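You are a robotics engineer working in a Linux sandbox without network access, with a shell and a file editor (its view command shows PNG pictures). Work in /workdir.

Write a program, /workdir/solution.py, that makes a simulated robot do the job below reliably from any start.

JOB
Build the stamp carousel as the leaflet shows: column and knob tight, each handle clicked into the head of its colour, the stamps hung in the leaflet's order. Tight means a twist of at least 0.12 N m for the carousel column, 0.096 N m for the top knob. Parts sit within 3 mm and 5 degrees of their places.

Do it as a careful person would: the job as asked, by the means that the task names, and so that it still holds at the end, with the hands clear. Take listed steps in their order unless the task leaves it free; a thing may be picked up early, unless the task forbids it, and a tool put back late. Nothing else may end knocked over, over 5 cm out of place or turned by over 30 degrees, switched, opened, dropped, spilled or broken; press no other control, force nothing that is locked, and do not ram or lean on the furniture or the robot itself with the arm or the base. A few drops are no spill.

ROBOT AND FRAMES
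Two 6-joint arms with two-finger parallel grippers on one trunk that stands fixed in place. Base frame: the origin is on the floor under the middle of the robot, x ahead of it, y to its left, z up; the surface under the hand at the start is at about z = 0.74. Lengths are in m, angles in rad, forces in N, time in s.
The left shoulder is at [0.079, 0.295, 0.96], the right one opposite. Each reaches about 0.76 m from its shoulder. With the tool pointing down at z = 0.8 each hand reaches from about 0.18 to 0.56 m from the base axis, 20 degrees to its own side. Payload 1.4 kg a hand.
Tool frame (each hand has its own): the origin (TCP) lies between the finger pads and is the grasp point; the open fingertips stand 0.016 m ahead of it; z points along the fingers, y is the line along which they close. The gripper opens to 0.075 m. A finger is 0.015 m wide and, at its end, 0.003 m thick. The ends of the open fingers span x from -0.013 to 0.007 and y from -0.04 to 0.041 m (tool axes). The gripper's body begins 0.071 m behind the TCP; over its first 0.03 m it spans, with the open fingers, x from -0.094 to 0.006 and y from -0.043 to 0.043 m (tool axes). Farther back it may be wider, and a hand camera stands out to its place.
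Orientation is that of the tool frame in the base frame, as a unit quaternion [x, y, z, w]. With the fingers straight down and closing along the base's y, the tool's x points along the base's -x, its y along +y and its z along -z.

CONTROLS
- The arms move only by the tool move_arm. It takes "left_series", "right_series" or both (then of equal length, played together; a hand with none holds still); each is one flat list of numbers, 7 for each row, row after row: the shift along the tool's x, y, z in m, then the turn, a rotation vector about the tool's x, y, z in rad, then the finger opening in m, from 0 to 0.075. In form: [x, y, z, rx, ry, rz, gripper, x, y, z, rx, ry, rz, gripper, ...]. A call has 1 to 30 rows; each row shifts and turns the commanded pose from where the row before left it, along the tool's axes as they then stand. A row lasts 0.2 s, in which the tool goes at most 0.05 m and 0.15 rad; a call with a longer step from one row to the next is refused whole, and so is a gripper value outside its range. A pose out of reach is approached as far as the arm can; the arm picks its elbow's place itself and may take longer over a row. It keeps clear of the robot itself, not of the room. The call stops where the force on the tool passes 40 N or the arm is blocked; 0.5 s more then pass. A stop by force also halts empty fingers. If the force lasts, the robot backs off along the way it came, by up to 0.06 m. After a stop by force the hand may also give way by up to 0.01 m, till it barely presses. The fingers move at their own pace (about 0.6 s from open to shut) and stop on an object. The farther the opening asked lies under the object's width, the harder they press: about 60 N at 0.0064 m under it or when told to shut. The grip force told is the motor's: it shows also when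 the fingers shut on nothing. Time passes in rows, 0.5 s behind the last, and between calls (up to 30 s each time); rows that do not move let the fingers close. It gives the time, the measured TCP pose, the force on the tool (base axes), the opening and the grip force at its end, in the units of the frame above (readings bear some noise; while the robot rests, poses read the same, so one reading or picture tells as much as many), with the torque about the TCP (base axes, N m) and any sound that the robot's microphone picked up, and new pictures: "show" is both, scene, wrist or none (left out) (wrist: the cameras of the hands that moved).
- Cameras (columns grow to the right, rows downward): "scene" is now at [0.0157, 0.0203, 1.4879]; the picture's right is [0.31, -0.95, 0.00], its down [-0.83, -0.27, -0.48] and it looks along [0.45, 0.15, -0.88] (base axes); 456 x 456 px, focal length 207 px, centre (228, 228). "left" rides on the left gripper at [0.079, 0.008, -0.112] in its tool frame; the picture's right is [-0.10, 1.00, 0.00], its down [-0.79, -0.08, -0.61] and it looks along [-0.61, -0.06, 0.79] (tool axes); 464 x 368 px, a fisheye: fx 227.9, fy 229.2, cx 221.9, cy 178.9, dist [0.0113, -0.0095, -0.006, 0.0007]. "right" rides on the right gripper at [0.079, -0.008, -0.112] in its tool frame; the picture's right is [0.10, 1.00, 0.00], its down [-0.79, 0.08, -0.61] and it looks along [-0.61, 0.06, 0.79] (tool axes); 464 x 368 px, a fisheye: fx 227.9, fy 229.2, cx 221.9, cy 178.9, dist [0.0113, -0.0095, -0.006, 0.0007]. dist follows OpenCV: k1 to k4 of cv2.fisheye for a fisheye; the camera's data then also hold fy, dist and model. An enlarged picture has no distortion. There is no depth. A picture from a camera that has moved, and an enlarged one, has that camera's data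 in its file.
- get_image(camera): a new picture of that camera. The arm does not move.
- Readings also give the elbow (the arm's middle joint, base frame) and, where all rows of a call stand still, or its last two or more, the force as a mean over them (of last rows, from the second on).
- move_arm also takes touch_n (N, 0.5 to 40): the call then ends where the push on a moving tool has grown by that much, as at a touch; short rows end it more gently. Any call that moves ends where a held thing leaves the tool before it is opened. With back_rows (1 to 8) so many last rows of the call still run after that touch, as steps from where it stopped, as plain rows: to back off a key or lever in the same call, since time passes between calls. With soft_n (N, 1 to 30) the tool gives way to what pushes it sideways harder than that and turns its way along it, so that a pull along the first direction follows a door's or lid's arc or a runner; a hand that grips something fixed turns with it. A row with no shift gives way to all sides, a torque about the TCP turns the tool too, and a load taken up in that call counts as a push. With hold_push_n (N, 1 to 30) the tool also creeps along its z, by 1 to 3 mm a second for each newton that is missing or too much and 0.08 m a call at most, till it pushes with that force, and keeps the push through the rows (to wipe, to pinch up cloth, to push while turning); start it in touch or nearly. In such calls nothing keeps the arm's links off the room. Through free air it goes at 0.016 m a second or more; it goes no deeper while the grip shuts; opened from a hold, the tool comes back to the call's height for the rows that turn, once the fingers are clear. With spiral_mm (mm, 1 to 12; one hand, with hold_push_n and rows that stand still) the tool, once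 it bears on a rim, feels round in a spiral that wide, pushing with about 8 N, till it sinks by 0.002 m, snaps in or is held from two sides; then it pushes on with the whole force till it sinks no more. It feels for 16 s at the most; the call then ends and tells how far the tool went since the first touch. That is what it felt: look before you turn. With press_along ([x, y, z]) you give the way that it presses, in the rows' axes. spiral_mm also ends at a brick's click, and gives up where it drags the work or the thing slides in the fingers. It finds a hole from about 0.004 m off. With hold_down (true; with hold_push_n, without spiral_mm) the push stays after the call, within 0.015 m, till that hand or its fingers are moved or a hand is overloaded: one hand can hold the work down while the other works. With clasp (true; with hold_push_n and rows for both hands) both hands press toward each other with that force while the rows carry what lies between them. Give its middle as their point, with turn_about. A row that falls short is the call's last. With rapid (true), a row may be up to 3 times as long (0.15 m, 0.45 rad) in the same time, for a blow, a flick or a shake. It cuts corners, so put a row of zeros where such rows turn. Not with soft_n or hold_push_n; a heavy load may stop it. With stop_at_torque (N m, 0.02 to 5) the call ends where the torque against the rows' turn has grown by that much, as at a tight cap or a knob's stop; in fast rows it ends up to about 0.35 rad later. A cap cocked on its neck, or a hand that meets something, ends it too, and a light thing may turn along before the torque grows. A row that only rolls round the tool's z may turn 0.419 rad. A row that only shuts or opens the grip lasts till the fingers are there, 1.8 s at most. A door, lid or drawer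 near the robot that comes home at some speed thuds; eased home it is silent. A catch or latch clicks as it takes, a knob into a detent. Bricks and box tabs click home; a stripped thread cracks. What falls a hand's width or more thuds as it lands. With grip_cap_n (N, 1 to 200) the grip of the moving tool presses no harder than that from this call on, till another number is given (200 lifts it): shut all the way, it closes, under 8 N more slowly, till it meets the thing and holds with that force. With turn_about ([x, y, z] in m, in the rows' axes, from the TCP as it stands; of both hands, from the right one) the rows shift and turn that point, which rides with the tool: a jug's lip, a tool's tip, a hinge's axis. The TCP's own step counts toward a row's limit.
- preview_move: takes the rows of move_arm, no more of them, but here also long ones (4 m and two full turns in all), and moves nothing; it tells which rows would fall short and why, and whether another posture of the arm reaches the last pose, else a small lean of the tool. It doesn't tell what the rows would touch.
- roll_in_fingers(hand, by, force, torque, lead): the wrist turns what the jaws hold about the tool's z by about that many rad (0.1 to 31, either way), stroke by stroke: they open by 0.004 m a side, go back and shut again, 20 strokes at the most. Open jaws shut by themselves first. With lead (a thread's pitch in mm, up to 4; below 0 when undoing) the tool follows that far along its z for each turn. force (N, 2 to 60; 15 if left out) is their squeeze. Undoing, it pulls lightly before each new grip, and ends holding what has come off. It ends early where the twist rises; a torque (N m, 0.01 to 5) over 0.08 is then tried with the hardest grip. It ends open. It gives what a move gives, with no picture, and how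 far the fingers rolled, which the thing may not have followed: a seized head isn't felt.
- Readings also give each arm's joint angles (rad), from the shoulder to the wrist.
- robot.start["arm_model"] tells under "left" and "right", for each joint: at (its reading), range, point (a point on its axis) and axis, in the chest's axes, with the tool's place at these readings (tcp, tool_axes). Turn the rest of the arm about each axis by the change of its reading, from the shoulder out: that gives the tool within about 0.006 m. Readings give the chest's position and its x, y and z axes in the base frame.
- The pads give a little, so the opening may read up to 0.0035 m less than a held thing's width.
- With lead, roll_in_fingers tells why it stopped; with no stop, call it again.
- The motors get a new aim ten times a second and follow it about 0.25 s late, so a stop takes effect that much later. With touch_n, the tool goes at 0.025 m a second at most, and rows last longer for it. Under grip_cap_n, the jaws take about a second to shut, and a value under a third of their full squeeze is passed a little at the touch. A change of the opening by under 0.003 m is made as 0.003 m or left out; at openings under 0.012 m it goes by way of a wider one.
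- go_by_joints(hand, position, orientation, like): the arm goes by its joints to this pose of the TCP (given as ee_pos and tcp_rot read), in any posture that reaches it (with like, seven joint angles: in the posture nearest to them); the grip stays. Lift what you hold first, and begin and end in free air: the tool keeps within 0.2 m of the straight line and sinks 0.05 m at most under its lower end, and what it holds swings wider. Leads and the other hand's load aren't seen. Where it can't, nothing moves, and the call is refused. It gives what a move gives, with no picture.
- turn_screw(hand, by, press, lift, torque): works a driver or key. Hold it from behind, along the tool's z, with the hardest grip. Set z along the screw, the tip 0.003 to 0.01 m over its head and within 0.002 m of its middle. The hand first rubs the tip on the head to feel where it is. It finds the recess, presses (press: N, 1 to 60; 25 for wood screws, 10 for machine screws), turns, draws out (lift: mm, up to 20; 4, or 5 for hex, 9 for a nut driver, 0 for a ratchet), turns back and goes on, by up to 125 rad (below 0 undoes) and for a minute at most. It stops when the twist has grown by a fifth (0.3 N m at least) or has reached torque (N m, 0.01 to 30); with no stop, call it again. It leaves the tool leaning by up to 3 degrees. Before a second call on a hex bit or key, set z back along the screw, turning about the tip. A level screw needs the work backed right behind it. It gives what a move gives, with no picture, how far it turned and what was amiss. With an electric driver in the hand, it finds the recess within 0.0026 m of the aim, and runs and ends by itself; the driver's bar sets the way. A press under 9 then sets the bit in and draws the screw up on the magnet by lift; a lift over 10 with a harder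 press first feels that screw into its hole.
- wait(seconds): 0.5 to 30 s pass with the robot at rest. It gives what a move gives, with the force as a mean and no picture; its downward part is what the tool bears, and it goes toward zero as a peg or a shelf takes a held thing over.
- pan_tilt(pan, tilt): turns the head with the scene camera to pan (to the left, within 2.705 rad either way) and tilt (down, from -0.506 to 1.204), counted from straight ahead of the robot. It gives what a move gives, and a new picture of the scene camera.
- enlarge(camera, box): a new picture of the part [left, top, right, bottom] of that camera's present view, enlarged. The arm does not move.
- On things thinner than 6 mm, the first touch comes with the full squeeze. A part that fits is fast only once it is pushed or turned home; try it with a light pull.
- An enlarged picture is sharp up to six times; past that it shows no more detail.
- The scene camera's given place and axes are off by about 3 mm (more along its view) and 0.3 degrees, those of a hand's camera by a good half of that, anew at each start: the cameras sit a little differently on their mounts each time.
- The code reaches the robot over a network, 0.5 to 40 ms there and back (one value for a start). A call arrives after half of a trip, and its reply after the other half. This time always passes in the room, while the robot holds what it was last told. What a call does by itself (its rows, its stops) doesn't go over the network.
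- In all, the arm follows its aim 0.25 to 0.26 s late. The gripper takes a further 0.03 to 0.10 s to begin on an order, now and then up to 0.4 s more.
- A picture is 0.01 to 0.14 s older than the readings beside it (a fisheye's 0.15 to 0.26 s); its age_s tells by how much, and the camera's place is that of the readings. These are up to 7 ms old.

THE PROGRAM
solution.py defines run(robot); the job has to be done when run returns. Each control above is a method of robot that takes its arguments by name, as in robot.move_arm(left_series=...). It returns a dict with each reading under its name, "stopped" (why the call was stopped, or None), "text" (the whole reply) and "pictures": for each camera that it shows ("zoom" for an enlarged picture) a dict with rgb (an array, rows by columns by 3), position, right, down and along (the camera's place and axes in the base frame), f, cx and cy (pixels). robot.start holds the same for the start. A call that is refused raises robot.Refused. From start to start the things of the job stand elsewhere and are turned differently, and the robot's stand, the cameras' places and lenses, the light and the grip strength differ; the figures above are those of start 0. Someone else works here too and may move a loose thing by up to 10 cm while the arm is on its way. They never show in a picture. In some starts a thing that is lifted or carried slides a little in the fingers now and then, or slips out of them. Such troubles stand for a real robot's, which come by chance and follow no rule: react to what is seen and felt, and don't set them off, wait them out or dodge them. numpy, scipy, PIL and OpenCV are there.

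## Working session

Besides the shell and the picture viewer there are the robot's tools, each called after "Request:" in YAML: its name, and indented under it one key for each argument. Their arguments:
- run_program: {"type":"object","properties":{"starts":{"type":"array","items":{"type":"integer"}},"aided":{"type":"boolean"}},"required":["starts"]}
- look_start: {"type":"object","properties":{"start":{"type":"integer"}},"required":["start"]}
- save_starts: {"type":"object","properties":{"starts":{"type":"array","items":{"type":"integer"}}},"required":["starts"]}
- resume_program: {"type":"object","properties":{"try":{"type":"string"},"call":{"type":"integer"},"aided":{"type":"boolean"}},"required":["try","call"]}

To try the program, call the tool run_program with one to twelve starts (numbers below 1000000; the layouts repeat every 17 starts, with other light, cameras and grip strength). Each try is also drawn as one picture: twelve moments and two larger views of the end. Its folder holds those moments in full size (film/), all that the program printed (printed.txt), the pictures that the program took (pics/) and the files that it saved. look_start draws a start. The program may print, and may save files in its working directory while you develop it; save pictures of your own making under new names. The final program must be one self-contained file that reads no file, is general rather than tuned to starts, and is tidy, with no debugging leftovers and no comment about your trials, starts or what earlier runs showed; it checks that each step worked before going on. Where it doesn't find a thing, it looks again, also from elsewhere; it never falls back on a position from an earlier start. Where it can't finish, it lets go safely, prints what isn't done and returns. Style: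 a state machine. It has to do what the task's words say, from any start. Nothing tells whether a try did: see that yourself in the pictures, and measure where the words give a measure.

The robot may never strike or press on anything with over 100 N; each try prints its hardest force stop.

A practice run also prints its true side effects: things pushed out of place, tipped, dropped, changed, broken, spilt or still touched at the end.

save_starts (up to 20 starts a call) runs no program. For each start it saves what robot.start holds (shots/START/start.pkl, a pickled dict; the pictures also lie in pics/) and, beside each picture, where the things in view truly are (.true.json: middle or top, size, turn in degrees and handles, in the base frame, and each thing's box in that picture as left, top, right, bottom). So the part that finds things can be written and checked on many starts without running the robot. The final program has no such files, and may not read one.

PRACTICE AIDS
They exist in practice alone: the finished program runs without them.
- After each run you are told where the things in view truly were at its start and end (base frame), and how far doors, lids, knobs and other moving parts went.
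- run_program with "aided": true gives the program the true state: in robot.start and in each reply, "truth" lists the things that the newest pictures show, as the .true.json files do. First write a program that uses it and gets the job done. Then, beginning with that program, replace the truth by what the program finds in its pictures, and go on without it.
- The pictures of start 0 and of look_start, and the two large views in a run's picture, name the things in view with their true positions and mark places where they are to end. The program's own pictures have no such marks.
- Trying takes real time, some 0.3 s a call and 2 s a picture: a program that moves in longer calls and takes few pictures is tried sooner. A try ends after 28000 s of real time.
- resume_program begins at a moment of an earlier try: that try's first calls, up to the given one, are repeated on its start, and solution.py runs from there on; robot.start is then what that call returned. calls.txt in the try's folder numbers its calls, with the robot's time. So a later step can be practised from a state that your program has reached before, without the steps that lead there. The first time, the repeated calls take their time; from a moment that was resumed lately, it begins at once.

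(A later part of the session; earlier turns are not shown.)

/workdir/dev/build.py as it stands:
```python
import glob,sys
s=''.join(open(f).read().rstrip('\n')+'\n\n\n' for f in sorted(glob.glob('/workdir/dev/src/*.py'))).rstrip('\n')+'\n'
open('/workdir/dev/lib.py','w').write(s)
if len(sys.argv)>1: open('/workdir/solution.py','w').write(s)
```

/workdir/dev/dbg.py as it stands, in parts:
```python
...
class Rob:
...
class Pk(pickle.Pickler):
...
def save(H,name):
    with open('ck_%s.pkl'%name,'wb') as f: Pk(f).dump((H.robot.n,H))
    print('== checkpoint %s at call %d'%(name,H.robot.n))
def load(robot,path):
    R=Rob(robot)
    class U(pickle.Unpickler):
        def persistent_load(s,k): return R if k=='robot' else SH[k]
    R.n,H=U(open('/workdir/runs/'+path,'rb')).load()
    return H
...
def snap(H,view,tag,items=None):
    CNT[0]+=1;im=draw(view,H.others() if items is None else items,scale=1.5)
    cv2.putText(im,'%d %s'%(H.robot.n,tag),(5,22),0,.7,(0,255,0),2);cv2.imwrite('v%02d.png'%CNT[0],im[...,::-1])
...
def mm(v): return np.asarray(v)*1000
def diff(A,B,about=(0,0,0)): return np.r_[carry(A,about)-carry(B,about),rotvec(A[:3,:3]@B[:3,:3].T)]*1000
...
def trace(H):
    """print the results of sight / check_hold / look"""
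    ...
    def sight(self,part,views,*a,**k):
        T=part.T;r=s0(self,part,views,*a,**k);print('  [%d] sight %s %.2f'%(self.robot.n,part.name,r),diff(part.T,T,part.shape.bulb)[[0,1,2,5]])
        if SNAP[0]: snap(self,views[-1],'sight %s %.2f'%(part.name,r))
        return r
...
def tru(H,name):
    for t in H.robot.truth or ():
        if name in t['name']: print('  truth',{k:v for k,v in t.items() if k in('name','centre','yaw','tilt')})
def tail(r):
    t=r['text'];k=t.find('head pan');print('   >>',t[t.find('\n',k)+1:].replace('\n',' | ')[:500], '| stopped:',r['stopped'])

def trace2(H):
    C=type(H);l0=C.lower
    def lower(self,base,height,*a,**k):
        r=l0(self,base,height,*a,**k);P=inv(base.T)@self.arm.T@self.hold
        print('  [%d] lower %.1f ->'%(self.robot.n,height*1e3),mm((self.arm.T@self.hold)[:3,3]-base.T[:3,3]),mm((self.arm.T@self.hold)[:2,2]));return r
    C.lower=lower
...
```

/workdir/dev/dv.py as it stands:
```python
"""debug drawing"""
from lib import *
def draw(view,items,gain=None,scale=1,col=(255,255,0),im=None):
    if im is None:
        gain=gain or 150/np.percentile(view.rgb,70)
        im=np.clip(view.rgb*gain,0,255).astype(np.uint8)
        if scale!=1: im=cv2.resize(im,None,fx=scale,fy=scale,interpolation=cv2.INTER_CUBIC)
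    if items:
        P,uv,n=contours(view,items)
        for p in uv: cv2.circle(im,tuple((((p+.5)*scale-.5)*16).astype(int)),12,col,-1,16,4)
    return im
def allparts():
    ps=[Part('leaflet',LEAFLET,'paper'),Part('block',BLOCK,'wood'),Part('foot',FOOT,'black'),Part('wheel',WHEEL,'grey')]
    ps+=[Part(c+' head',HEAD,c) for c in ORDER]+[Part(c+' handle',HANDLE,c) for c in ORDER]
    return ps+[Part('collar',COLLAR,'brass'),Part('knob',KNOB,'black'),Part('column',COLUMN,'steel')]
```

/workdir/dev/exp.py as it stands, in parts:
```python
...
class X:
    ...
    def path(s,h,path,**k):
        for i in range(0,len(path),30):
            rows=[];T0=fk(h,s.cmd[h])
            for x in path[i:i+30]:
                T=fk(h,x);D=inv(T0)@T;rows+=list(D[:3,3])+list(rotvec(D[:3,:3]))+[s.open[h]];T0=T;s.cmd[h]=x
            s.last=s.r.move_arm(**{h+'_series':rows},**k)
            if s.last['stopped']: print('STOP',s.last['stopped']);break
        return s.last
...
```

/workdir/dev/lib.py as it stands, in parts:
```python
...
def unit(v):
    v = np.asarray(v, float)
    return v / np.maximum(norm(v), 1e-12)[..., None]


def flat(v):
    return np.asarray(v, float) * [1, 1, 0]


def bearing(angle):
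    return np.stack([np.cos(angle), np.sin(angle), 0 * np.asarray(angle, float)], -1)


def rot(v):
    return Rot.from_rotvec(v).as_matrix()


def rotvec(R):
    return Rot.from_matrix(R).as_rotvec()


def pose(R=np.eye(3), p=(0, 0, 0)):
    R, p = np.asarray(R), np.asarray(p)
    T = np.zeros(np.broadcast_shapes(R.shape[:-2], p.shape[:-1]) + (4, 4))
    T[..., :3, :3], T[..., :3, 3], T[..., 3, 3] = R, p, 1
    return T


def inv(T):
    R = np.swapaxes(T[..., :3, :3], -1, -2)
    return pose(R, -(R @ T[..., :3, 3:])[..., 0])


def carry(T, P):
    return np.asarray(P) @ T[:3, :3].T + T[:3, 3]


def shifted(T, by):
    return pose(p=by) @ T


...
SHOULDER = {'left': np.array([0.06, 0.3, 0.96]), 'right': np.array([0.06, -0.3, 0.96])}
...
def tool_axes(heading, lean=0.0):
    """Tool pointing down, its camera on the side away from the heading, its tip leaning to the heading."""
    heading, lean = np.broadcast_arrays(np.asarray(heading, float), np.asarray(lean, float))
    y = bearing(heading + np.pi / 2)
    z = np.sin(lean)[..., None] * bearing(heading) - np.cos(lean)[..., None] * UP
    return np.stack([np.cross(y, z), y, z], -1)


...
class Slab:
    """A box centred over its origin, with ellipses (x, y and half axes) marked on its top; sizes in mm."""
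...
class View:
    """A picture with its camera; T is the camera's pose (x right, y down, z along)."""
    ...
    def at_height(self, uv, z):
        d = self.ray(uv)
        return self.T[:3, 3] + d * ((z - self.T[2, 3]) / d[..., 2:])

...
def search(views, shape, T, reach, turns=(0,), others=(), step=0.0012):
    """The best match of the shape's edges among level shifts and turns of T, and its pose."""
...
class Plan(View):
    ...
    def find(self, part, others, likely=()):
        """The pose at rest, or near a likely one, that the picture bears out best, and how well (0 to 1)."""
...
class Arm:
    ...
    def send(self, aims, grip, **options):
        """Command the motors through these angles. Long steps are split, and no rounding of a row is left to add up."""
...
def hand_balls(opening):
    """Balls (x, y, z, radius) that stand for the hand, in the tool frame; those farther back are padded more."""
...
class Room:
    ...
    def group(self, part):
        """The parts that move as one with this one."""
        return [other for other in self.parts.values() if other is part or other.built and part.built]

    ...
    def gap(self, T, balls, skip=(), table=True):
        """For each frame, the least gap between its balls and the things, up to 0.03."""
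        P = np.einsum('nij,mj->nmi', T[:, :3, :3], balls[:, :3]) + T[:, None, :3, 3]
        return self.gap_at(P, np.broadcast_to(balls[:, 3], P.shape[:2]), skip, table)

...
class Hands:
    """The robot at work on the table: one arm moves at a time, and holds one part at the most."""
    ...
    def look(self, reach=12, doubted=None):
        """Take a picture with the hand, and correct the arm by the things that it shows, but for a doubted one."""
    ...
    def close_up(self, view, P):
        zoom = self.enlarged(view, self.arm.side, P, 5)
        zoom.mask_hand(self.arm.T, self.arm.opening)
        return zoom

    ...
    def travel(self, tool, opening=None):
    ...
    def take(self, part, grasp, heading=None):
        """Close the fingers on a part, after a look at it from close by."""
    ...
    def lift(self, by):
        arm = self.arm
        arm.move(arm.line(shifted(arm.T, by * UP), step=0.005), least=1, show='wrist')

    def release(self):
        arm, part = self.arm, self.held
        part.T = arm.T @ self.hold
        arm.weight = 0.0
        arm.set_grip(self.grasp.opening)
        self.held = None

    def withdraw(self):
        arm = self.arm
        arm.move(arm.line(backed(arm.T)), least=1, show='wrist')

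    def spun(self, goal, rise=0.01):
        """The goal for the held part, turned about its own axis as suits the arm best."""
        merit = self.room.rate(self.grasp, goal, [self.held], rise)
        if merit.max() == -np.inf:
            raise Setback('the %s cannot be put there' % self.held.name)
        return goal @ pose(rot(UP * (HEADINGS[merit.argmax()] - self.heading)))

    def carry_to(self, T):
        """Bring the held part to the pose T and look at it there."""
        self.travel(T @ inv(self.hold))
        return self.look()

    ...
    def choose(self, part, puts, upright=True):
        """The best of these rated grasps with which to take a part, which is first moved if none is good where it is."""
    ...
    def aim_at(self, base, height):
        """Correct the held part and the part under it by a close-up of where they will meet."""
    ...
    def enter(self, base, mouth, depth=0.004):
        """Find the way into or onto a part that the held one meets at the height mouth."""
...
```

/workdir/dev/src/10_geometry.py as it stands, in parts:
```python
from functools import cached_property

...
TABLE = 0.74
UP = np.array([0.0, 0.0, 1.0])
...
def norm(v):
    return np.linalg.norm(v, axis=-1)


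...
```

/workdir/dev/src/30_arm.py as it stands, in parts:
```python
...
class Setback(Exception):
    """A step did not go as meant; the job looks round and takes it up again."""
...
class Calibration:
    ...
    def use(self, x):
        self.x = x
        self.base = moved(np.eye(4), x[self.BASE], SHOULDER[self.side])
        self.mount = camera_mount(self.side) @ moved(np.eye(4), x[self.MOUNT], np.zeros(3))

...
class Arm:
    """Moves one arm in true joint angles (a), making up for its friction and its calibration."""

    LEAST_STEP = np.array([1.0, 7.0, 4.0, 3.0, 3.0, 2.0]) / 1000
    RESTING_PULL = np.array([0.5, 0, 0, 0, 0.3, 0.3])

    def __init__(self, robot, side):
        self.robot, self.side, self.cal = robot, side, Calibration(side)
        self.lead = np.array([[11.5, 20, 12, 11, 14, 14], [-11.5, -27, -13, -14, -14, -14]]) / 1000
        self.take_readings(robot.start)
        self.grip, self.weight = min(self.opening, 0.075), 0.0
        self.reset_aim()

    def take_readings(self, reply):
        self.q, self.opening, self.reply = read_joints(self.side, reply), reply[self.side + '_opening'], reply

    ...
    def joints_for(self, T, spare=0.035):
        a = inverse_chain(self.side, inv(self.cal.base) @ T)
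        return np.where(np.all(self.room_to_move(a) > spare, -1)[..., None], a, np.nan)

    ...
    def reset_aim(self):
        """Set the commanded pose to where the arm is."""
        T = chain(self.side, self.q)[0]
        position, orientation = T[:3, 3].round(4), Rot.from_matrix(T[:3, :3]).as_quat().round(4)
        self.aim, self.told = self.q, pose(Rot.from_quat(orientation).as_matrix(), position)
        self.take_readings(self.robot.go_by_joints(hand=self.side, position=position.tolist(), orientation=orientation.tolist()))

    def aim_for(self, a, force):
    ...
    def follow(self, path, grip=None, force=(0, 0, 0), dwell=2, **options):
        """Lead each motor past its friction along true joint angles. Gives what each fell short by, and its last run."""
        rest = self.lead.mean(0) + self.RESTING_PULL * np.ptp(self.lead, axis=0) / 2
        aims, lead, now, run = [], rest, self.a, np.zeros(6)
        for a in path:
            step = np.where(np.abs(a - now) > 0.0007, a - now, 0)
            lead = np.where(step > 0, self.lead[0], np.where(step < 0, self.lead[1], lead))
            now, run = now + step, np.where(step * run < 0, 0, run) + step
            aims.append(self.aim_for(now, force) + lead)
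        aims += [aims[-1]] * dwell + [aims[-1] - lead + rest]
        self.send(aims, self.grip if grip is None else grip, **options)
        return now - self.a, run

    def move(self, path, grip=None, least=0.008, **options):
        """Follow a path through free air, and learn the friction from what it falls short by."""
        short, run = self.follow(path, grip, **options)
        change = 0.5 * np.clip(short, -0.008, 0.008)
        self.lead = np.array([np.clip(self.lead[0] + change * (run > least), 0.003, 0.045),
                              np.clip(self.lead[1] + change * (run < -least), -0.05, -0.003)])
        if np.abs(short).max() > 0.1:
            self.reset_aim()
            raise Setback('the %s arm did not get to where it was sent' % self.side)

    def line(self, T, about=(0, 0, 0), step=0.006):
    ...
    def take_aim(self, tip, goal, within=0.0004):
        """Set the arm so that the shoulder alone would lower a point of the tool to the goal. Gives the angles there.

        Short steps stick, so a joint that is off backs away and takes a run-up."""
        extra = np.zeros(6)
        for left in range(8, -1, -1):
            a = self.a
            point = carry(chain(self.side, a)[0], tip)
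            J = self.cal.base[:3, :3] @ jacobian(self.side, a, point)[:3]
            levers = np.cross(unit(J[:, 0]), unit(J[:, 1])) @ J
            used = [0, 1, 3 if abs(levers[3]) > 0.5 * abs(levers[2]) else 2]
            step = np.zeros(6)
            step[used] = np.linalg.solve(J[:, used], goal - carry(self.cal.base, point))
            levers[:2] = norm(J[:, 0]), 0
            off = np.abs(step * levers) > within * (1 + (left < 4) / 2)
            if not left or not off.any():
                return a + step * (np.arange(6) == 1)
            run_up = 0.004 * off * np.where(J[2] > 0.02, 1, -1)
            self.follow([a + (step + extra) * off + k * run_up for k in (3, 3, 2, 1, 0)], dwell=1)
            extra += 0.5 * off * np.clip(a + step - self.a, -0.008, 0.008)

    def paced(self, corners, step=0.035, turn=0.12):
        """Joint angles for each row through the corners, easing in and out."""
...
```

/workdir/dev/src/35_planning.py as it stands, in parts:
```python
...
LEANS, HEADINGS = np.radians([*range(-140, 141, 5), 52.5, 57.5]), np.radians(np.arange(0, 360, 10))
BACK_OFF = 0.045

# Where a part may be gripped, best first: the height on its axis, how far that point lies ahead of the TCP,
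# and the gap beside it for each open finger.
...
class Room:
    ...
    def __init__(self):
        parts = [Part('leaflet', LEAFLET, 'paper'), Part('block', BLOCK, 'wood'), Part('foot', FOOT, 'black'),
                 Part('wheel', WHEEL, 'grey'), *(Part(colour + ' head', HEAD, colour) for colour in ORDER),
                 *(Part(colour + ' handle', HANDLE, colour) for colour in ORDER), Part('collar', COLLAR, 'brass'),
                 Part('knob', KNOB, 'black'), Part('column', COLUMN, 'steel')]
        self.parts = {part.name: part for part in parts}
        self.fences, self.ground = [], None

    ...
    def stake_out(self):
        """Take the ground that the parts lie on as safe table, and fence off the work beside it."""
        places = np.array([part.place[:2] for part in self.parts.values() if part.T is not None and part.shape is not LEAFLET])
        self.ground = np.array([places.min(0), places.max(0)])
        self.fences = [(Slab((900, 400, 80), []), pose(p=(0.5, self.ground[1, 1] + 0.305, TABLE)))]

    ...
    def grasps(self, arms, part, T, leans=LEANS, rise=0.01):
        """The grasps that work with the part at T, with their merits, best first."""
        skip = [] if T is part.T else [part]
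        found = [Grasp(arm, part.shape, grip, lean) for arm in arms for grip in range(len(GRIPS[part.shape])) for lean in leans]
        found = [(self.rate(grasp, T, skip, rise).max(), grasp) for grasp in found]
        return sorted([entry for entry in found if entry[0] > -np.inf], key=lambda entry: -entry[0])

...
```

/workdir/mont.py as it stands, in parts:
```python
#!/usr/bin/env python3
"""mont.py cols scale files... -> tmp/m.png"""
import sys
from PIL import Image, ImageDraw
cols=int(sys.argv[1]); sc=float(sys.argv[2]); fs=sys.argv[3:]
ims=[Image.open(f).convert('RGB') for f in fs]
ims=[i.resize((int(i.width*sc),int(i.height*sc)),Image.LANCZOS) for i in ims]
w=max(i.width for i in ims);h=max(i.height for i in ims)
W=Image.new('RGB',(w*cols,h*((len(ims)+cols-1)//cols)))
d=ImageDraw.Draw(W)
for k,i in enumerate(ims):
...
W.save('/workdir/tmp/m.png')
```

Request:
resume_program:
  try: "034_start0"
  call: 281

```text
start 0: the program ran to its end; ended at 762 s after 8 calls; force stops 0; side effects: none; picture: runs/039_start0/film.png
truly, at the start (base frame, m): carousel foot middle [0.418, 0.264, 0.757], turned -169.0 degrees; stamp wheel middle [0.442, 0.45, 0.752], turned -17.0 degrees; brass collar middle [0.395, 0.112, 0.745], turned -8.0 degrees; stamp head middle [0.341, 0.029, 0.752], turned -74.0 degrees; stamp head middle [0.315, 0.183, 0.752], turned 6.0 degrees; stamp head middle [0.288, 0.089, 0.752], turned 155.0 degrees; stamp head middle [0.631, -0.178, 0.752], turned -127.0 degrees; stamp head middle [0.644, -0.008, 0.752], turned -115.0 degrees; stamp head middle [0.336, -0.175, 0.752], turned 66.0 degrees; carousel column middle [0.5, 0.063, 0.751], turned 134.0 degrees; top knob middle [0.551, 0.052, 0.754], turned 13.0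 degrees; stamp handle middle [0.468, 0.13, 0.752], turned 138.0 degrees; stamp handle middle [0.3, -0.073, 0.752], turned 83.0 degrees; stamp handle middle [0.544, 0.262, 0.752], turned -136.0 degrees; stamp handle middle [0.374, -0.074, 0.752], turned 45.0 degrees; stamp handle middle [0.542, 0.159, 0.752], turned -82.0 degrees
truly, at the end (base frame, m): carousel foot middle [0.42, 0.274, 0.757], turned 1.0 degrees; stamp wheel middle [0.421, 0.274, 0.869], turned 15.0 degrees; brass collar middle [0.421, 0.274, 0.887], turned 67.0 degrees; stamp head middle [0.341, 0.029, 0.752], turned -74.0 degrees; stamp head middle [0.315, 0.183, 0.752], turned 6.0 degrees; stamp head middle [0.288, 0.089, 0.752], turned 155.0 degrees; stamp head middle [0.631, -0.178, 0.752], turned -127.0 degrees; stamp head middle [0.644, -0.008, 0.752], turned -115.0 degrees; stamp head middle [0.336, -0.175, 0.752], turned 66.0 degrees; top knob middle [0.42, 0.274, 0.907], turned -57.0 degrees; stamp handle middle [0.468, 0.13, 0.752], turned 138.0 degrees; stamp handle middle [0.3, -0.073, 0.752], turned 83.0 degrees; stamp handle middle [0.544, 0.262, 0.752], turned -136.0 degrees; stamp handle middle [0.374, -0.074, 0.752], turned 45.0 degrees; stamp handle middle [0.542, 0.159, 0.752], turned -82.0 degrees; stamp handle middle [0.531, -0.06, 0.778], turned -90.0 degrees
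[32.6  1.9 84.2]
(0, 0, 0) every row is in reach
(0, 0, -0.02) every row is in reach
(0, 0, -0.05) every row is in reach
(-0.03, 0, 0) left hand would fall short: row 2 (row 2: the arm would meet the robot's body; short by 0.036 m and 0.0 rad; no clear posture reaches the last pose from here; it does with the tool turned by [-0.244, 0.332, -0.332] rad about the base axes)
(-0.06, 0, 0) left hand would fall short: row 2 (row 2: the arm would meet the robot's body; short by 0.065 m and 0.0 rad; no clear posture reaches the last pose from here; it does with the tool turned by [-0.244, 0.332, -0.332] rad about the base axes)
(0, 0, 0.02) every row is in reach
(-0.06, 0, 0.1) every row is in reach
(-0.1, 0, 0.2) every row is in reach
```

View /workdir/runs/038_start0/film.png

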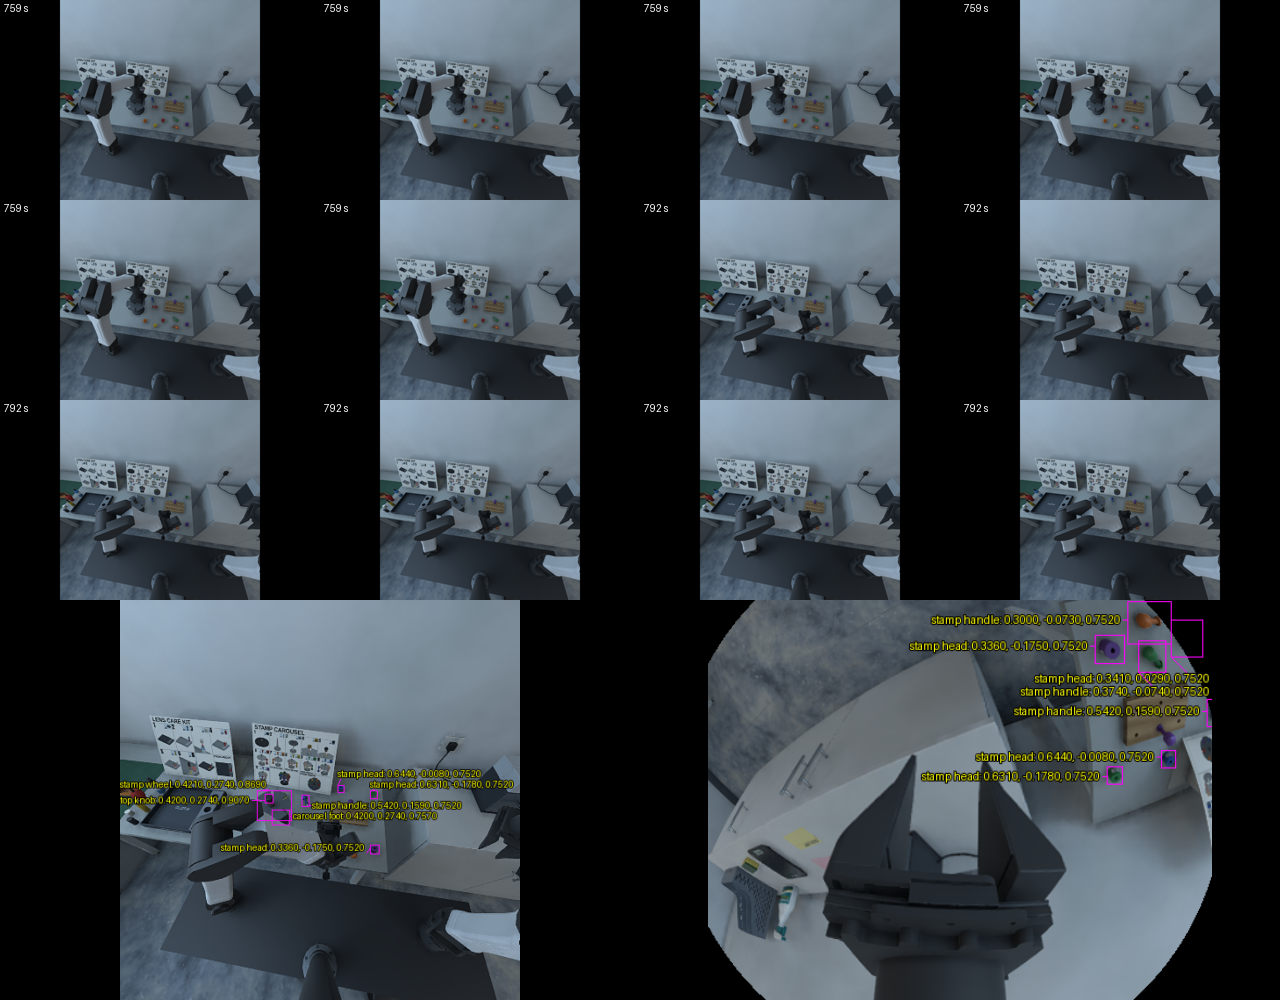

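```bash
cd /workdir; cat > solution.py <<'EOF'
import sys; sys.path.insert(0,'/workdir/dev')
from dbg import *
import re
def run(robot):
    H=load(robot,'034_start0/ck_knobon.pkl');L=H.arm;rb=H.robot
    def prev(A,Ts):
        rows=[];now=A.told
        for T in Ts: s=inv(now)@T;rows+=[*map(float,s[:3,3]),*map(float,rotvec(s[:3,:3])),A.grip];now=T
        return robot.preview_move(**{A.side+'_series':rows})['text']
    B=hand_balls(L.grip)
    for name,R0,p,d in (('down',tool_axes(0,0),(.1,.05,1.02),(0,0,-.2)),('back cam',tool_axes(0,0),(.4,.1,.76),(-.25,0,0)),('back cam2',tool_axes(0,0),(.4,.1,.72),(-.25,0,0)),('back tip',tool_axes(-1.57,0),(.35,.1,.88),(-.25,0,0)),
        ('back tip2',tool_axes(-1.57,0),(.35,.1,.84),(-.25,0,0)),('lean',tool_axes(0,1.0),(.45,.02,.8),(-.25,0,0)),('lean2',tool_axes(-.5,1.0),(.45,.02,.8),(-.25,0,0)),('lean3',tool_axes(0,1.0),(.45,.02,.86),(-.25,0,0)),('lean4',tool_axes(0,.5),(.45,.1,.76),(-.25,0,0))):
        A=pose(R0,p);t=prev(L,[shifted(A,(0,0,.03)),A,shifted(A,d)]);m=re.search(r'row (\d): ([^;]*); short by ([\d.]+)',t)
        if not m: print(name,t[:100]);continue
        T=shifted(A,np.array(d)-unit(d)*float(m.group(3)));P=carry(T,B[:,:3])
        band=(P[:,2]-B[:,3]<.9)&(P[:,2]+B[:,3]>.86)
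        print(name,m.groups(),T[:3,3]*100,'zmin %.3f'%(P[:,2]-B[:,3]).min(),'xmin %.3f'%(P[:,0]-B[:,3]).min(),'xmin band %.3f'%(P[:,0]-B[:,3])[band].min() if band.any() else '')
    v=View(robot.pan_tilt(pan=0,tilt=1.2)['pictures']['scene']);cv2.imwrite('top.png',cv2.resize(v.rgb[...,::-1],None,fx=2,fy=2))
    g=v.rgb.mean(2);col=g[:,260];k=[i for i in range(200,330) if col[i]-col[i+2]>25];print(k,[v.at_height((260,i+1),.893)*100 for i in k[-2:]])
EOF
```

```text
(no output)
```

Request:
resume_program:
  try: "034_start0"
  call: 281

```text
start 0: the program ran to its end; ended at 763 s after 10 calls; force stops 0; side effects: none; picture: runs/040_start0/film.png
truly, at the start (base frame, m): carousel foot middle [0.418, 0.264, 0.757], turned -169.0 degrees; stamp wheel middle [0.442, 0.45, 0.752], turned -17.0 degrees; brass collar middle [0.395, 0.112, 0.745], turned -8.0 degrees; stamp head middle [0.341, 0.029, 0.752], turned -74.0 degrees; stamp head middle [0.315, 0.183, 0.752], turned 6.0 degrees; stamp head middle [0.288, 0.089, 0.752], turned 155.0 degrees; stamp head middle [0.631, -0.178, 0.752], turned -127.0 degrees; stamp head middle [0.644, -0.008, 0.752], turned -115.0 degrees; stamp head middle [0.336, -0.175, 0.752], turned 66.0 degrees; carousel column middle [0.5, 0.063, 0.751], turned 134.0 degrees; top knob middle [0.551, 0.052, 0.754], turned 13.0 degrees; stamp handle middle [0.468, 0.13, 0.752], turned 138.0 degrees; stamp handle middle [0.3, -0.073, 0.752], turned 83.0 degrees; stamp handle middle [0.544, 0.262, 0.752], turned -136.0 degrees; stamp handle middle [0.374, -0.074, 0.752], turned 45.0 degrees; stamp handle middle [0.542, 0.159, 0.752], turned -82.0 degrees
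truly, at the end (base frame, m): carousel foot middle [0.42, 0.274, 0.757], turned 1.0 degrees; stamp wheel middle [0.421, 0.274, 0.869], turned 15.0 degrees; brass collar middle [0.421, 0.274, 0.887], turned 67.0 degrees; stamp head middle [0.341, 0.029, 0.752], turned -74.0 degrees; stamp head middle [0.315, 0.183, 0.752], turned 6.0 degrees; stamp head middle [0.288, 0.089, 0.752], turned 155.0 degrees; stamp head middle [0.631, -0.178, 0.752], turned -127.0 degrees; stamp head middle [0.644, -0.008, 0.752], turned -115.0 degrees; stamp head middle [0.336, -0.175, 0.752], turned 66.0 degrees; top knob middle [0.42, 0.274, 0.907], turned -57.0 degrees; stamp handle middle [0.468, 0.13, 0.752], turned 138.0 degrees; stamp handle middle [0.3, -0.073, 0.752], turned 83.0 degrees; stamp handle middle [0.544, 0.262, 0.752], turned -136.0 degrees; stamp handle middle [0.374, -0.074, 0.752], turned 45.0 degrees; stamp handle middle [0.542, 0.159, 0.752], turned -82.0 degrees; stamp handle middle [0.531, -0.06, 0.778], turned -90.0 degrees
down ('1', 'joint 4 at its end (1 is at the shoulder)', '0.057') [10.   5.  87.7] zmin 0.861 xmin -0.010 xmin band 0.093
back cam ('3', "the arm would meet the robot's body", '0.022') [17.2 10.  76. ] zmin 0.744 xmin 0.062 xmin band 0.062
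back cam2 ('3', "the arm would meet the robot's body", '0.115') [26.5 10.  72. ] zmin 0.704 xmin 0.155 xmin band 0.166
back tip every row is in reach
back tip2 ('3', "the arm would meet the robot's body", '0.092') [19.2 10.  84. ] zmin 0.824 xmin 0.142 xmin band 0.142
lean ('3', "the arm would meet the robot's body", '0.124') [32.4  2.  80. ] zmin 0.773 xmin 0.152 xmin band 0.155
lean2 ('3', "the arm would meet the robot's body", '0.106') [30.6  2.  80. ] zmin 0.773 xmin 0.147 xmin band 0.152
lean3 ('3', "the arm would meet the robot's body", '0.123') [32.3  2.  86. ] zmin 0.833 xmin 0.151 xmin band 0.151
lean4 ('3', "the arm would meet the robot's body", '0.113') [31.3 10.  76. ] zmin 0.744 xmin 0.155 xmin band 0.200
[238, 239, 253, 254] [array([15.6, -9.4, 89.3]), array([15.3, -9.4, 89.3])]
```

```bash
cd /workdir/dev; python3 - <<'EOF'
s=open('src/30_arm.py').read()
s=s.replace('''        self.take_readings(self.robot.go_by_joints(hand=self.side, position=position.tolist(), orientation=orientation.tolist()))
''','''        with suppress(self.robot.Refused):
            self.take_readings(self.robot.go_by_joints(hand=self.side, position=position.tolist(), orientation=orientation.tolist()))
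''')
s=s.replace('''        change = 0.5 * np.clip(short, -0.008, 0.008)
''','''        if np.abs(short).max() > 0.04:
            self.reset_aim()
            raise Setback('the %s arm did not get to where it was sent' % self.side)
        change = 0.5 * np.clip(short, -0.008, 0.008)
''').replace('''        if np.abs(short).max() > 0.1:
            self.reset_aim()
            raise Setback('the %s arm did not get to where it was sent' % self.side)
''','')
s=s.replace('''            levers[:2] = norm(J[:, 0]), 0
''','''            if np.abs(step).max() > 0.08:
                raise Setback('the %s arm is not where it should be' % self.side)
            levers[:2] = norm(J[:, 0]), 0
''')
open('src/30_arm.py','w').write(s)
s=open('src/10_geometry.py').read()
s=s.replace("from functools import cached_property","from contextlib import suppress\nfrom functools import cached_property")
open('src/10_geometry.py','w').write(s)
s=open('src/35_planning.py').read()
s=s.replace("self.fences, self.ground = [], None","self.fences, self.ground = [PLATFORM], None")
s=s.replace("self.fences = [(Slab((900, 400, 80), []), pose(p=(0.5, self.ground[1, 1] + 0.305, TABLE)))]","self.fences = [PLATFORM, (NEXT_BENCH, pose(p=(0.5, self.ground[1, 1] + 0.305, TABLE)))]")
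s=s.replace("BACK_OFF = 0.045\n","BACK_OFF = 0.045\nPLATFORM, NEXT_BENCH = (Slab((200, 1000, 200), []), pose(p=(0.078, 0, 0.675))), Slab((900, 400, 80), [])\n")
open('src/35_planning.py','w').write(s)
s=open('dbg.py').read()
s+='''
LOG=[]
def logfric():
    f0=Arm.follow
    def follow(self,path,grip=None,force=(0,0,0),dwell=2,**o):
        l=self.lead.copy();a0=self.a;short,run=f0(self,path,grip,force,dwell,**o)
        P=np.array([a0,*path]);LOG.append(dict(side=self.side,a=self.a,q=self.q,lead=l,short=short,run=run,force=np.array(force),w=self.weight,path=P,who=sys._getframe(1).f_code.co_name+'/'+sys._getframe(2).f_code.co_name))
        pickle.dump(LOG,open('fric.pkl','wb'));return short,run
    Arm.follow=follow
import sys
'''
open('dbg.py','w').write(s)
EOF
python3 build.py; cd ..
cat > solution.py <<'EOF'
import sys; sys.path.insert(0,'/workdir/dev')
from dbg import *
def run(robot):
    H=load(robot,'034_start0/ck_knobon.pkl');L=H.arm;rb=H.robot;trace(H);trace2(H);R=H.room;F=R['foot'];C=R['column'];R.stake_out();logfric()
    L.cal.sightings.pop();L.cal.use(L.cal.x);H.travel(pose(tool_axes(-.5,0),(.35,.15,.92)));H.sight(F,[H.look(doubted=F)]);VERB[0]=0
    p,h=R['red handle'],R['red head'];goal=h.T@pose(p=.0137*UP)
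    puts=R.grasps(H.arms,p,goal,np.radians([50,52.5,55,57.5,60]),.02);print([(round(m,1),g.arm.side[0],g.grip,round(np.degrees(g.lean))) for m,g in puts[:5]])
    g=H.choose(p,puts,False);print(g.arm.side,g.grip,np.degrees(g.lean));H.take(p,g);H.lift(.02);A=H.arm
    H.carry_to(H.spun(h.T@pose(p=.031*UP)));H.aim_at(h,.028);save(H,'over')
    H.enter(h,.0237);save(H,'in')
    for f in (2,5,8,12,16,20,25,30):
        d=H.lower(h,.0137,f);print(f,A.reply[A.side+'_wrist_force']);tail(A.reply)
        if d<.001: break
    H.lower(h,.0137,0);H.release();H.withdraw();H.look();snap(H,H.close_up(H.look(),h.place+np.array([(.04,.04,.06),(-.04,-.04,0)])),'in');tru(H,'handle');save(H,'clicked')
EOF
```

```text
(no output)
```

Request:
resume_program:
  try: "034_start0"
  call: 281
  aided: true

```text
start 0: the program ran to its end; ended at 873 s after 40 calls; force stops 0; side effects: none; picture: runs/041_start0/film.png
truly, at the start (base frame, m): carousel foot middle [0.418, 0.264, 0.757], turned -169.0 degrees; stamp wheel middle [0.442, 0.45, 0.752], turned -17.0 degrees; brass collar middle [0.395, 0.112, 0.745], turned -8.0 degrees; stamp head middle [0.341, 0.029, 0.752], turned -74.0 degrees; stamp head middle [0.315, 0.183, 0.752], turned 6.0 degrees; stamp head middle [0.288, 0.089, 0.752], turned 155.0 degrees; stamp head middle [0.631, -0.178, 0.752], turned -127.0 degrees; stamp head middle [0.644, -0.008, 0.752], turned -115.0 degrees; stamp head middle [0.336, -0.175, 0.752], turned 66.0 degrees; carousel column middle [0.5, 0.063, 0.751], turned 134.0 degrees; top knob middle [0.551, 0.052, 0.754], turned 13.0 degrees; stamp handle middle [0.468, 0.13, 0.752], turned 138.0 degrees; stamp handle middle [0.3, -0.073, 0.752], turned 83.0 degrees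; stamp handle middle [0.544, 0.262, 0.752], turned -136.0 degrees; stamp handle middle [0.374, -0.074, 0.752], turned 45.0 degrees; stamp handle middle [0.542, 0.159, 0.752], turned -82.0 degrees
truly, at the end (base frame, m): carousel foot middle [0.42, 0.274, 0.757], turned 1.0 degrees; stamp wheel middle [0.421, 0.274, 0.869], turned 15.0 degrees; brass collar middle [0.421, 0.274, 0.887], turned 67.0 degrees; stamp head middle [0.34, 0.028, 0.752], turned -72.0 degrees; stamp head middle [0.315, 0.183, 0.752], turned 6.0 degrees; stamp head middle [0.288, 0.089, 0.752], turned 155.0 degrees; stamp head middle [0.644, -0.008, 0.752], turned -115.0 degrees; stamp head middle [0.336, -0.175, 0.752], turned 66.0 degrees; carousel column middle [0.42, 0.274, 0.833], turned -93.0 degrees; top knob middle [0.42, 0.274, 0.907], turned -57.0 degrees; stamp handle middle [0.34, 0.028, 0.786], turned -70.0 degrees; stamp handle middle [0.3, -0.073, 0.752], turned 83.0 degrees; stamp handle middle [0.544, 0.262, 0.752], turned -136.0 degrees; stamp handle middle [0.369, -0.069, 0.752], turned 120.0 degrees; stamp handle middle [0.542, 0.159, 0.752], turned -82.0 degrees; stamp handle middle [0.531, -0.06, 0.778], turned -90.0 degrees
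 [-0.09, -0.02, 0.03] | | stopped: None
  [314] heard: snap
  [314] lower 13.7 -> [-2.8  2.4 15.8] [ 15.1 -11.7]
12 [0.7, -0.9, 13.5]
   >> heard: snap | stopped: None
  [315] lower 13.7 -> [-4.   2.5 16.2] [ 17.2 -13.6]
16 [-2.0, -1.6, 16.0]
   >> clock: 858.9 | left_ee_pos: [0.2628, 0.4251, 1.0239] | left_tcp_rot: [-0.265, 0.96, 0.028, 0.084] | left_wrist_force: [-0.1, 0.2, -0.2] | left_ft_torque: [0.01, 0.03, 0.0] | left_opening: 0.0392 | left_grasp_force: 0.0 | left_joint angles: [-0.545, -0.108, 0.0, 1.737, 1.337, 1.58, -0.007] | left_elbow: [0.0531, 0.296, 1.2219] | right_ee_pos: [0.3353, 0.0223, 0.8117] | right_tcp_rot: [0.679, -0.593, -0.34, -0.268] | right_wrist_force: [-2.0, -1.6, 16.0] | right_ft_torque: [0.05, 0.0, -0.04] | rig | stopped: None
  [316] lower 13.7 -> [-4.8  2.4 16. ] [27. -9.]
20 [0.2, -1.3, 20.6]
   >> clock: 860.6 | left_ee_pos: [0.2628, 0.4251, 1.0239] | left_tcp_rot: [-0.265, 0.96, 0.028, 0.084] | left_wrist_force: [0.3, 0.3, 0.6] | left_ft_torque: [-0.02, 0.02, -0.05] | left_opening: 0.0392 | left_grasp_force: 0.0 | left_joint angles: [-0.545, -0.108, 0.0, 1.737, 1.337, 1.58, -0.007] | left_elbow: [0.0531, 0.296, 1.2219] | right_ee_pos: [0.335, 0.0217, 0.8102] | right_tcp_rot: [0.68, -0.595, -0.34, -0.261] | right_wrist_force: [0.2, -1.3, 20.6] | right_ft_torque: [0.09, 0.01, -0.06] | righ | stopped: None
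  [317] lower 13.7 -> [-8.1  3.2 13.3] [ 20.8 -13.2]
25 [-3.5, -2.2, 23.6]
   >> clock: 862.3 | left_ee_pos: [0.2628, 0.4251, 1.0239] | left_tcp_rot: [-0.265, 0.96, 0.028, 0.084] | left_wrist_force: [-0.5, -0.3, 0.1] | left_ft_torque: [-0.02, 0.01, -0.03] | left_opening: 0.0392 | left_grasp_force: 0.1 | left_joint angles: [-0.545, -0.108, 0.0, 1.737, 1.337, 1.58, -0.007] | left_elbow: [0.0531, 0.296, 1.2219] | right_ee_pos: [0.332, 0.0199, 0.8059] | right_tcp_rot: [0.684, -0.593, -0.338, -0.259] | right_wrist_force: [-3.5, -2.2, 23.6] | right_ft_torque: [0.22, -0.15, 0.04] | | stopped: None
  [318] lower 13.7 -> [-1.5 -0.7 14. ] [11.   6.4]
  truth {'name': 'stamp handle', 'centre': [0.34, 0.028, 0.786], 'yaw': -70.0, 'tilt': 0}
  truth {'name': 'stamp handle', 'centre': [0.3, -0.073, 0.752], 'yaw': 83.0, 'tilt': 83}
  truth {'name': 'stamp handle', 'centre': [0.544, 0.262, 0.752], 'yaw': -136.0, 'tilt': 83}
  truth {'name': 'stamp handle', 'centre': [0.369, -0.069, 0.752], 'yaw': 120.0, 'tilt': 83}
  truth {'name': 'stamp handle', 'centre': [0.542, 0.159, 0.752], 'yaw': -82.0, 'tilt': 83}
== checkpoint clicked at call 321
```

```bash
cd /workdir; cut -c1-150 runs/041_start0/printed.txt | head -32 | grep -v '>> clock'; python3 - <<'EOF'
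s=open('/workdir/dev/dbg.py').read()
s=s.replace("t=r['text'];k=t.find('head pan');print('   >>',t[t.find('\\n',k)+1:].replace('\\n',' | ')[:500], '| stopped:',r['stopped'])","t=r['text'];t=t[t.find('head pan'):].split('\\n')[1:];any(t) and print('   >>',' | '.join(t)[:300], '| stopped:',r['stopped'])")
open('/workdir/dev/dbg.py','w').write(s)
EOF
python3 mont.py 3 0.75 runs/041_start0/v0[245].png
```

```text
  [282] locate 0.90 [ 0.2 -1.5  0.  10.3  2.8 -0.3]
  [282] sight foot 0.84 [   2.9   10.    -0.  -430.5]
[(np.float64(-0.3), 'r', 0, 50), (np.float64(-0.3), 'r', 0, 53), (np.float64(-0.3), 'r', 0, 55), (np.float64(-0.3), 'l', 0, 50), (np.float64(-0.4), 'r
  [284] sight red handle 0.97 [ -0.4   1.    0.  -11.8]
  [294] hold 0.91 [-0.6 -0.1 -0.  -0.  -0.1 -0. ]
  [297] sight red handle 0.94 [-1.8  0.6  0.   2.4]
right 0 50.0
  [299] sight red handle 0.89 [ 0.5 -0.1 -0.   1.2]
  [306] hold 0.84 [-0.6 -0.2 -0.   0.2  0.9 -0.2]
  [306] sight red head 0.87 [-0.1  0.3  0.  -0. ]
== checkpoint over at call 306
  [307] lower 28.7 -> [-0.7 -1.4 28. ] [4.1 5.9]
  [310] lower 19.7 -> [-1.4 -0.9 18.9] [4.7 5.5]
== checkpoint in at call 310
  [311] lower 13.7 -> [-2.9 -0.8 15.2] [17.4 -3.1]
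2 [0.4, -1.4, 3.0]
  [312] lower 13.7 -> [-3.3  0.2 15.6] [15.3 -7.2]
5 [1.3, -2.0, 6.7]
  [313] lower 13.7 -> [-3.   1.2 16. ] [14.8 -8.5]
8 [-0.1, -1.9, 9.5]
  [314] heard: snap
  [314] lower 13.7 -> [-2.8  2.4 15.8] [ 15.1 -11.7]
12 [0.7, -0.9, 13.5]
   >> heard: snap | stopped: None
  [315] lower 13.7 -> [-4.   2.5 16.2] [ 17.2 -13.6]
16 [-2.0, -1.6, 16.0]
  [316] lower 13.7 -> [-4.8  2.4 16. ] [27. -9.]
20 [0.2, -1.3, 20.6]
```

View /workdir/tmp/m.png

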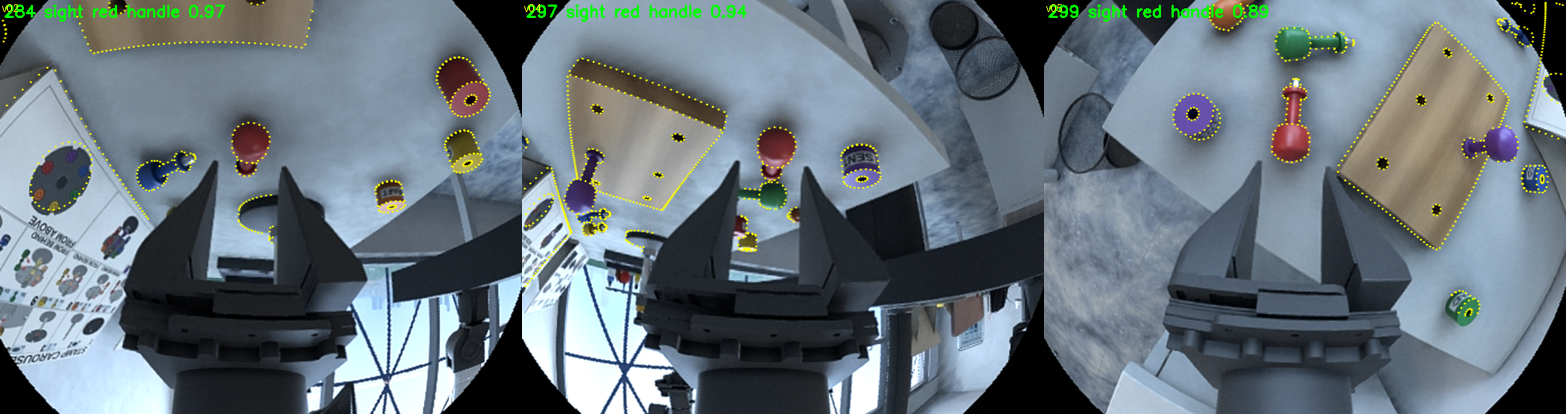

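```bash
cd /workdir; ls runs/041_start0/pics/*.png | tr '\n' ' '; python3 mont.py 3 1.0 $(ls runs/041_start0/pics/*_right.png | tail -5 | head -3)
```

```text
runs/041_start0/pics/337_left.png runs/041_start0/pics/338_left.png runs/041_start0/pics/340_right.png runs/041_start0/pics/349_right.png runs/041_start0/pics/350_right.png runs/041_start0/pics/354_right.png runs/041_start0/pics/355_right.png runs/041_start0/pics/356_right.png runs/041_start0/pics/360_right.png runs/041_start0/pics/361_right.png runs/041_start0/pics/362_right.png runs/041_start0/pics/363_zoom.png runs/041_start0/pics/378_right.png runs/041_start0/pics/379_zoom.png 
```

View /workdir/tmp/m.png

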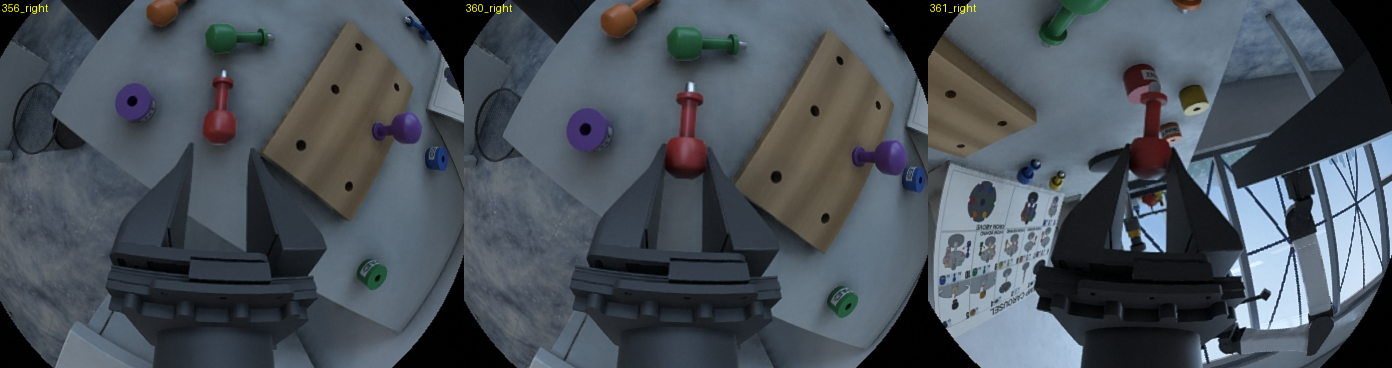

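```bash
cd /workdir; cat > solution.py <<'EOF'
import sys; sys.path.insert(0,'/workdir/dev')
from dbg import *
def run(robot):
    H=load(robot,'041_start0/ck_clicked.pkl');A=H.arm;rb=H.robot
    H.use(None);A=H.arms[1];a0=A.a;print(mm(A.lead).ravel())
    for d in ([.5,0,0,0,0,0],[0,.3,-.3,0,0,0],[0,0,0,-.7,0,0],[0,0,0,0,.7,0],[0,0,0,0,0,1.],[-.5,-.3,.3,.7,-.7,-1]):
        n=int(np.abs(d).max()/.07)+1;path=np.linspace(A.aim,A.aim+d,n+1)[1:]
        A.send(path,A.grip);u=A.aim-A.q;A.send([A.aim]*3,A.grip);print(d,n,mm(u),mm(A.aim-A.q))
    p=pickle.load(open('/workdir/runs/041_start0/fric.pkl','rb'))
    for e in p:
        if 'travel' in e['who'] or 'lift' in e['who'] or 'withdraw' in e['who']: print(e['side'][0],e['who'],mm(e['short']),np.sign(e['run']).astype(int))
EOF
```

```text
(no output)
```

Request:
resume_program:
  try: "041_start0"
  call: 321

```text
start 0: the program ran to its end; ended at 902 s after 13 calls; force stops 0; side effects: none; picture: runs/042_start0/film.png
truly, at the start (base frame, m): carousel foot middle [0.418, 0.264, 0.757], turned -169.0 degrees; stamp wheel middle [0.442, 0.45, 0.752], turned -17.0 degrees; brass collar middle [0.395, 0.112, 0.745], turned -8.0 degrees; stamp head middle [0.341, 0.029, 0.752], turned -74.0 degrees; stamp head middle [0.315, 0.183, 0.752], turned 6.0 degrees; stamp head middle [0.288, 0.089, 0.752], turned 155.0 degrees; stamp head middle [0.631, -0.178, 0.752], turned -127.0 degrees; stamp head middle [0.644, -0.008, 0.752], turned -115.0 degrees; stamp head middle [0.336, -0.175, 0.752], turned 66.0 degrees; carousel column middle [0.5, 0.063, 0.751], turned 134.0 degrees; top knob middle [0.551, 0.052, 0.754], turned 13.0 degrees; stamp handle middle [0.468, 0.13, 0.752], turned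 138.0 degrees; stamp handle middle [0.3, -0.073, 0.752], turned 83.0 degrees; stamp handle middle [0.544, 0.262, 0.752], turned -136.0 degrees; stamp handle middle [0.374, -0.074, 0.752], turned 45.0 degrees; stamp handle middle [0.542, 0.159, 0.752], turned -82.0 degrees
truly, at the end (base frame, m): carousel foot middle [0.42, 0.274, 0.757], turned 1.0 degrees; stamp wheel middle [0.421, 0.274, 0.869], turned 15.0 degrees; brass collar middle [0.421, 0.274, 0.887], turned 67.0 degrees; stamp head middle [0.34, 0.028, 0.752], turned -72.0 degrees; stamp head middle [0.315, 0.183, 0.752], turned 6.0 degrees; stamp head middle [0.288, 0.089, 0.752], turned 155.0 degrees; stamp head middle [0.631, -0.178, 0.752], turned -127.0 degrees; stamp head middle [0.644, -0.008, 0.752], turned -115.0 degrees; stamp head middle [0.336, -0.175, 0.752], turned 66.0 degrees; top knob middle [0.42, 0.274, 0.907], turned -57.0 degrees; stamp handle middle [0.34, 0.028, 0.786], turned -70.0 degrees; stamp handle middle [0.3, -0.073, 0.752], turned 83.0 degrees; stamp handle middle [0.544, 0.262, 0.752], turned -136.0 degrees; stamp handle middle [0.369, -0.069, 0.752], turned 120.0 degrees; stamp handle middle [0.542, 0.159, 0.752], turned -82.0 degrees; stamp handle middle [0.531, -0.06, 0.778], turned -90.0 degrees
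[  7.1  18.3  10.1   7.7  15.2  12.   -7.3 -18.6 -13.5 -17.9 -12.  -12.5]
[0.5, 0, 0, 0, 0, 0] 8 [ 5.7 -4.2 -4.6 -8.1  0.1  4.6] [ 5.1 -4.2 -4.6 -8.1  0.1  3.9]
[0, 0.3, -0.3, 0, 0, 0] 5 [  4.2  13.2 -18.5  -3.    0.8   6.4] [  4.4  13.3 -17.6  -2.7   0.8   6.3]
[0, 0, 0, -0.7, 0, 0] 10 [  4.2   9.7  -6.2 -37.8  -2.7   6.2] [  4.3   9.6  -6.4 -25.8  -2.7   6.3]
[0, 0, 0, 0, 0.7, 0] 10 [  3.6   9.1  -4.8 -11.4  27.2   6.3] [  3.4   9.1  -4.3 -11.5  15.4   6. ]
[0, 0, 0, 0, 0, 1.0] 15 [  4.1   9.1  -3.8 -11.9   7.8  23.3] [  4.4   8.9  -3.4 -11.9   7.1   9.2]
[-0.5, -0.3, 0.3, 0.7, -0.7, -1] 15 [ -5.7  -9.6  10.2  17.6 -14.9 -22.4] [-6.  -9.4  9.9  8.8 -5.8 -3.7]
l move/travel [ -8.6 -11.7  20.8 -13.9  10.1   0.8] [-1  1 -1 -1  1  1]
r move/travel [ 0.5  6.3 -5.   4.4  4.3  2.1] [ 1  1 -1 -1  1  1]
r move/lift [  2.4 -14.8  14.5 -11.1  -2.6  -1.3] [ 0 -1 -1  1  0  0]
r move/travel [ 0.9 -8.2 -0.7  2.1 -1.1  0.5] [-1  1  1 -1  1  1]
r move/withdraw [ -0.9 -13.   12.7  -4.    1.1  -2.1] [-1 -1 -1  1 -1  1]
r move/travel [-2.8  0.1  7.6 -0.9 -0.5 -1.7] [-1  1 -1  1  1 -1]
r move/lift [-1.5 -8.7 -0.   5.6 -0.8  0.9] [ 0 -1 -1  1  0  0]
r move/travel [ 1.  -0.8  0.7 -4.3  3.7  0.3] [ 1  1  1 -1  1  1]
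r move/withdraw [ 1.1 -9.3  6.3  2.5  0.5 -2.8] [-1 -1 -1  1  1  1]
```

```bash
cd /workdir/dev; python3 - <<'EOF'
s=open('src/30_arm.py').read()
s=s.replace('''        aims += [aims[-1]] * dwell + [aims[-1] - lead + rest]
''','''        aims = list(aims + self.EARLY * np.diff([*path, path[-1]], axis=0))
        aims += [aims[-1]] * dwell + [aims[-1] - lead + rest]
''').replace('''    RESTING_PULL =''','''    EARLY = np.array([0, 0, 0, 0.4, 0.5, 0.5])
    RESTING_PULL =''')
open('src/30_arm.py','w').write(s)
EOF
python3 build.py; cd ..
cat > solution.py <<'EOF'
import sys; sys.path.insert(0,'/workdir/dev')
from dbg import *
def run(robot):
    H=Hands(Rob(robot));logfric();rng=np.random.default_rng(int(abs(robot.start['left_ee_pos'][0])*1e4))
    H.room.fences=[PLATFORM]
    for A in H.arms:
        H.use(A);s=1 if A.side=='left' else -1;n=0
        while n<22:
            out=-s*rng.uniform(-.1,.8);r=rng.uniform(.28,.66);T=pose(rot(rng.uniform(-.4,.4)*bearing(out))@tool_axes(out+rng.uniform(-1.5,1.5),rng.uniform(-.4,1.)),flat(SHOULDER[A.side])+r*bearing(out)+rng.uniform(.86,.92)*UP)
            a=A.joints_for(T,.1)
            if np.isnan(a).any() or T[0,3]>.52 or T[0,3]<.33 or T[1,3]>.4 or H.room.gap(T[None],hand_balls(.075))[0]<.029 or T[2,2]>-.5: continue
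            n+=1
            try:
                A.follow(A.paced([a]))
                for k in range(3):
                    d=rng.choice([-1,1],6)*rng.uniform(.012,.03,6)
                    A.follow(np.linspace(A.a,a+d*(k%2==0),5)[1:])
            except Setback as e: print(e)
EOF
```

```text
(no output)
```

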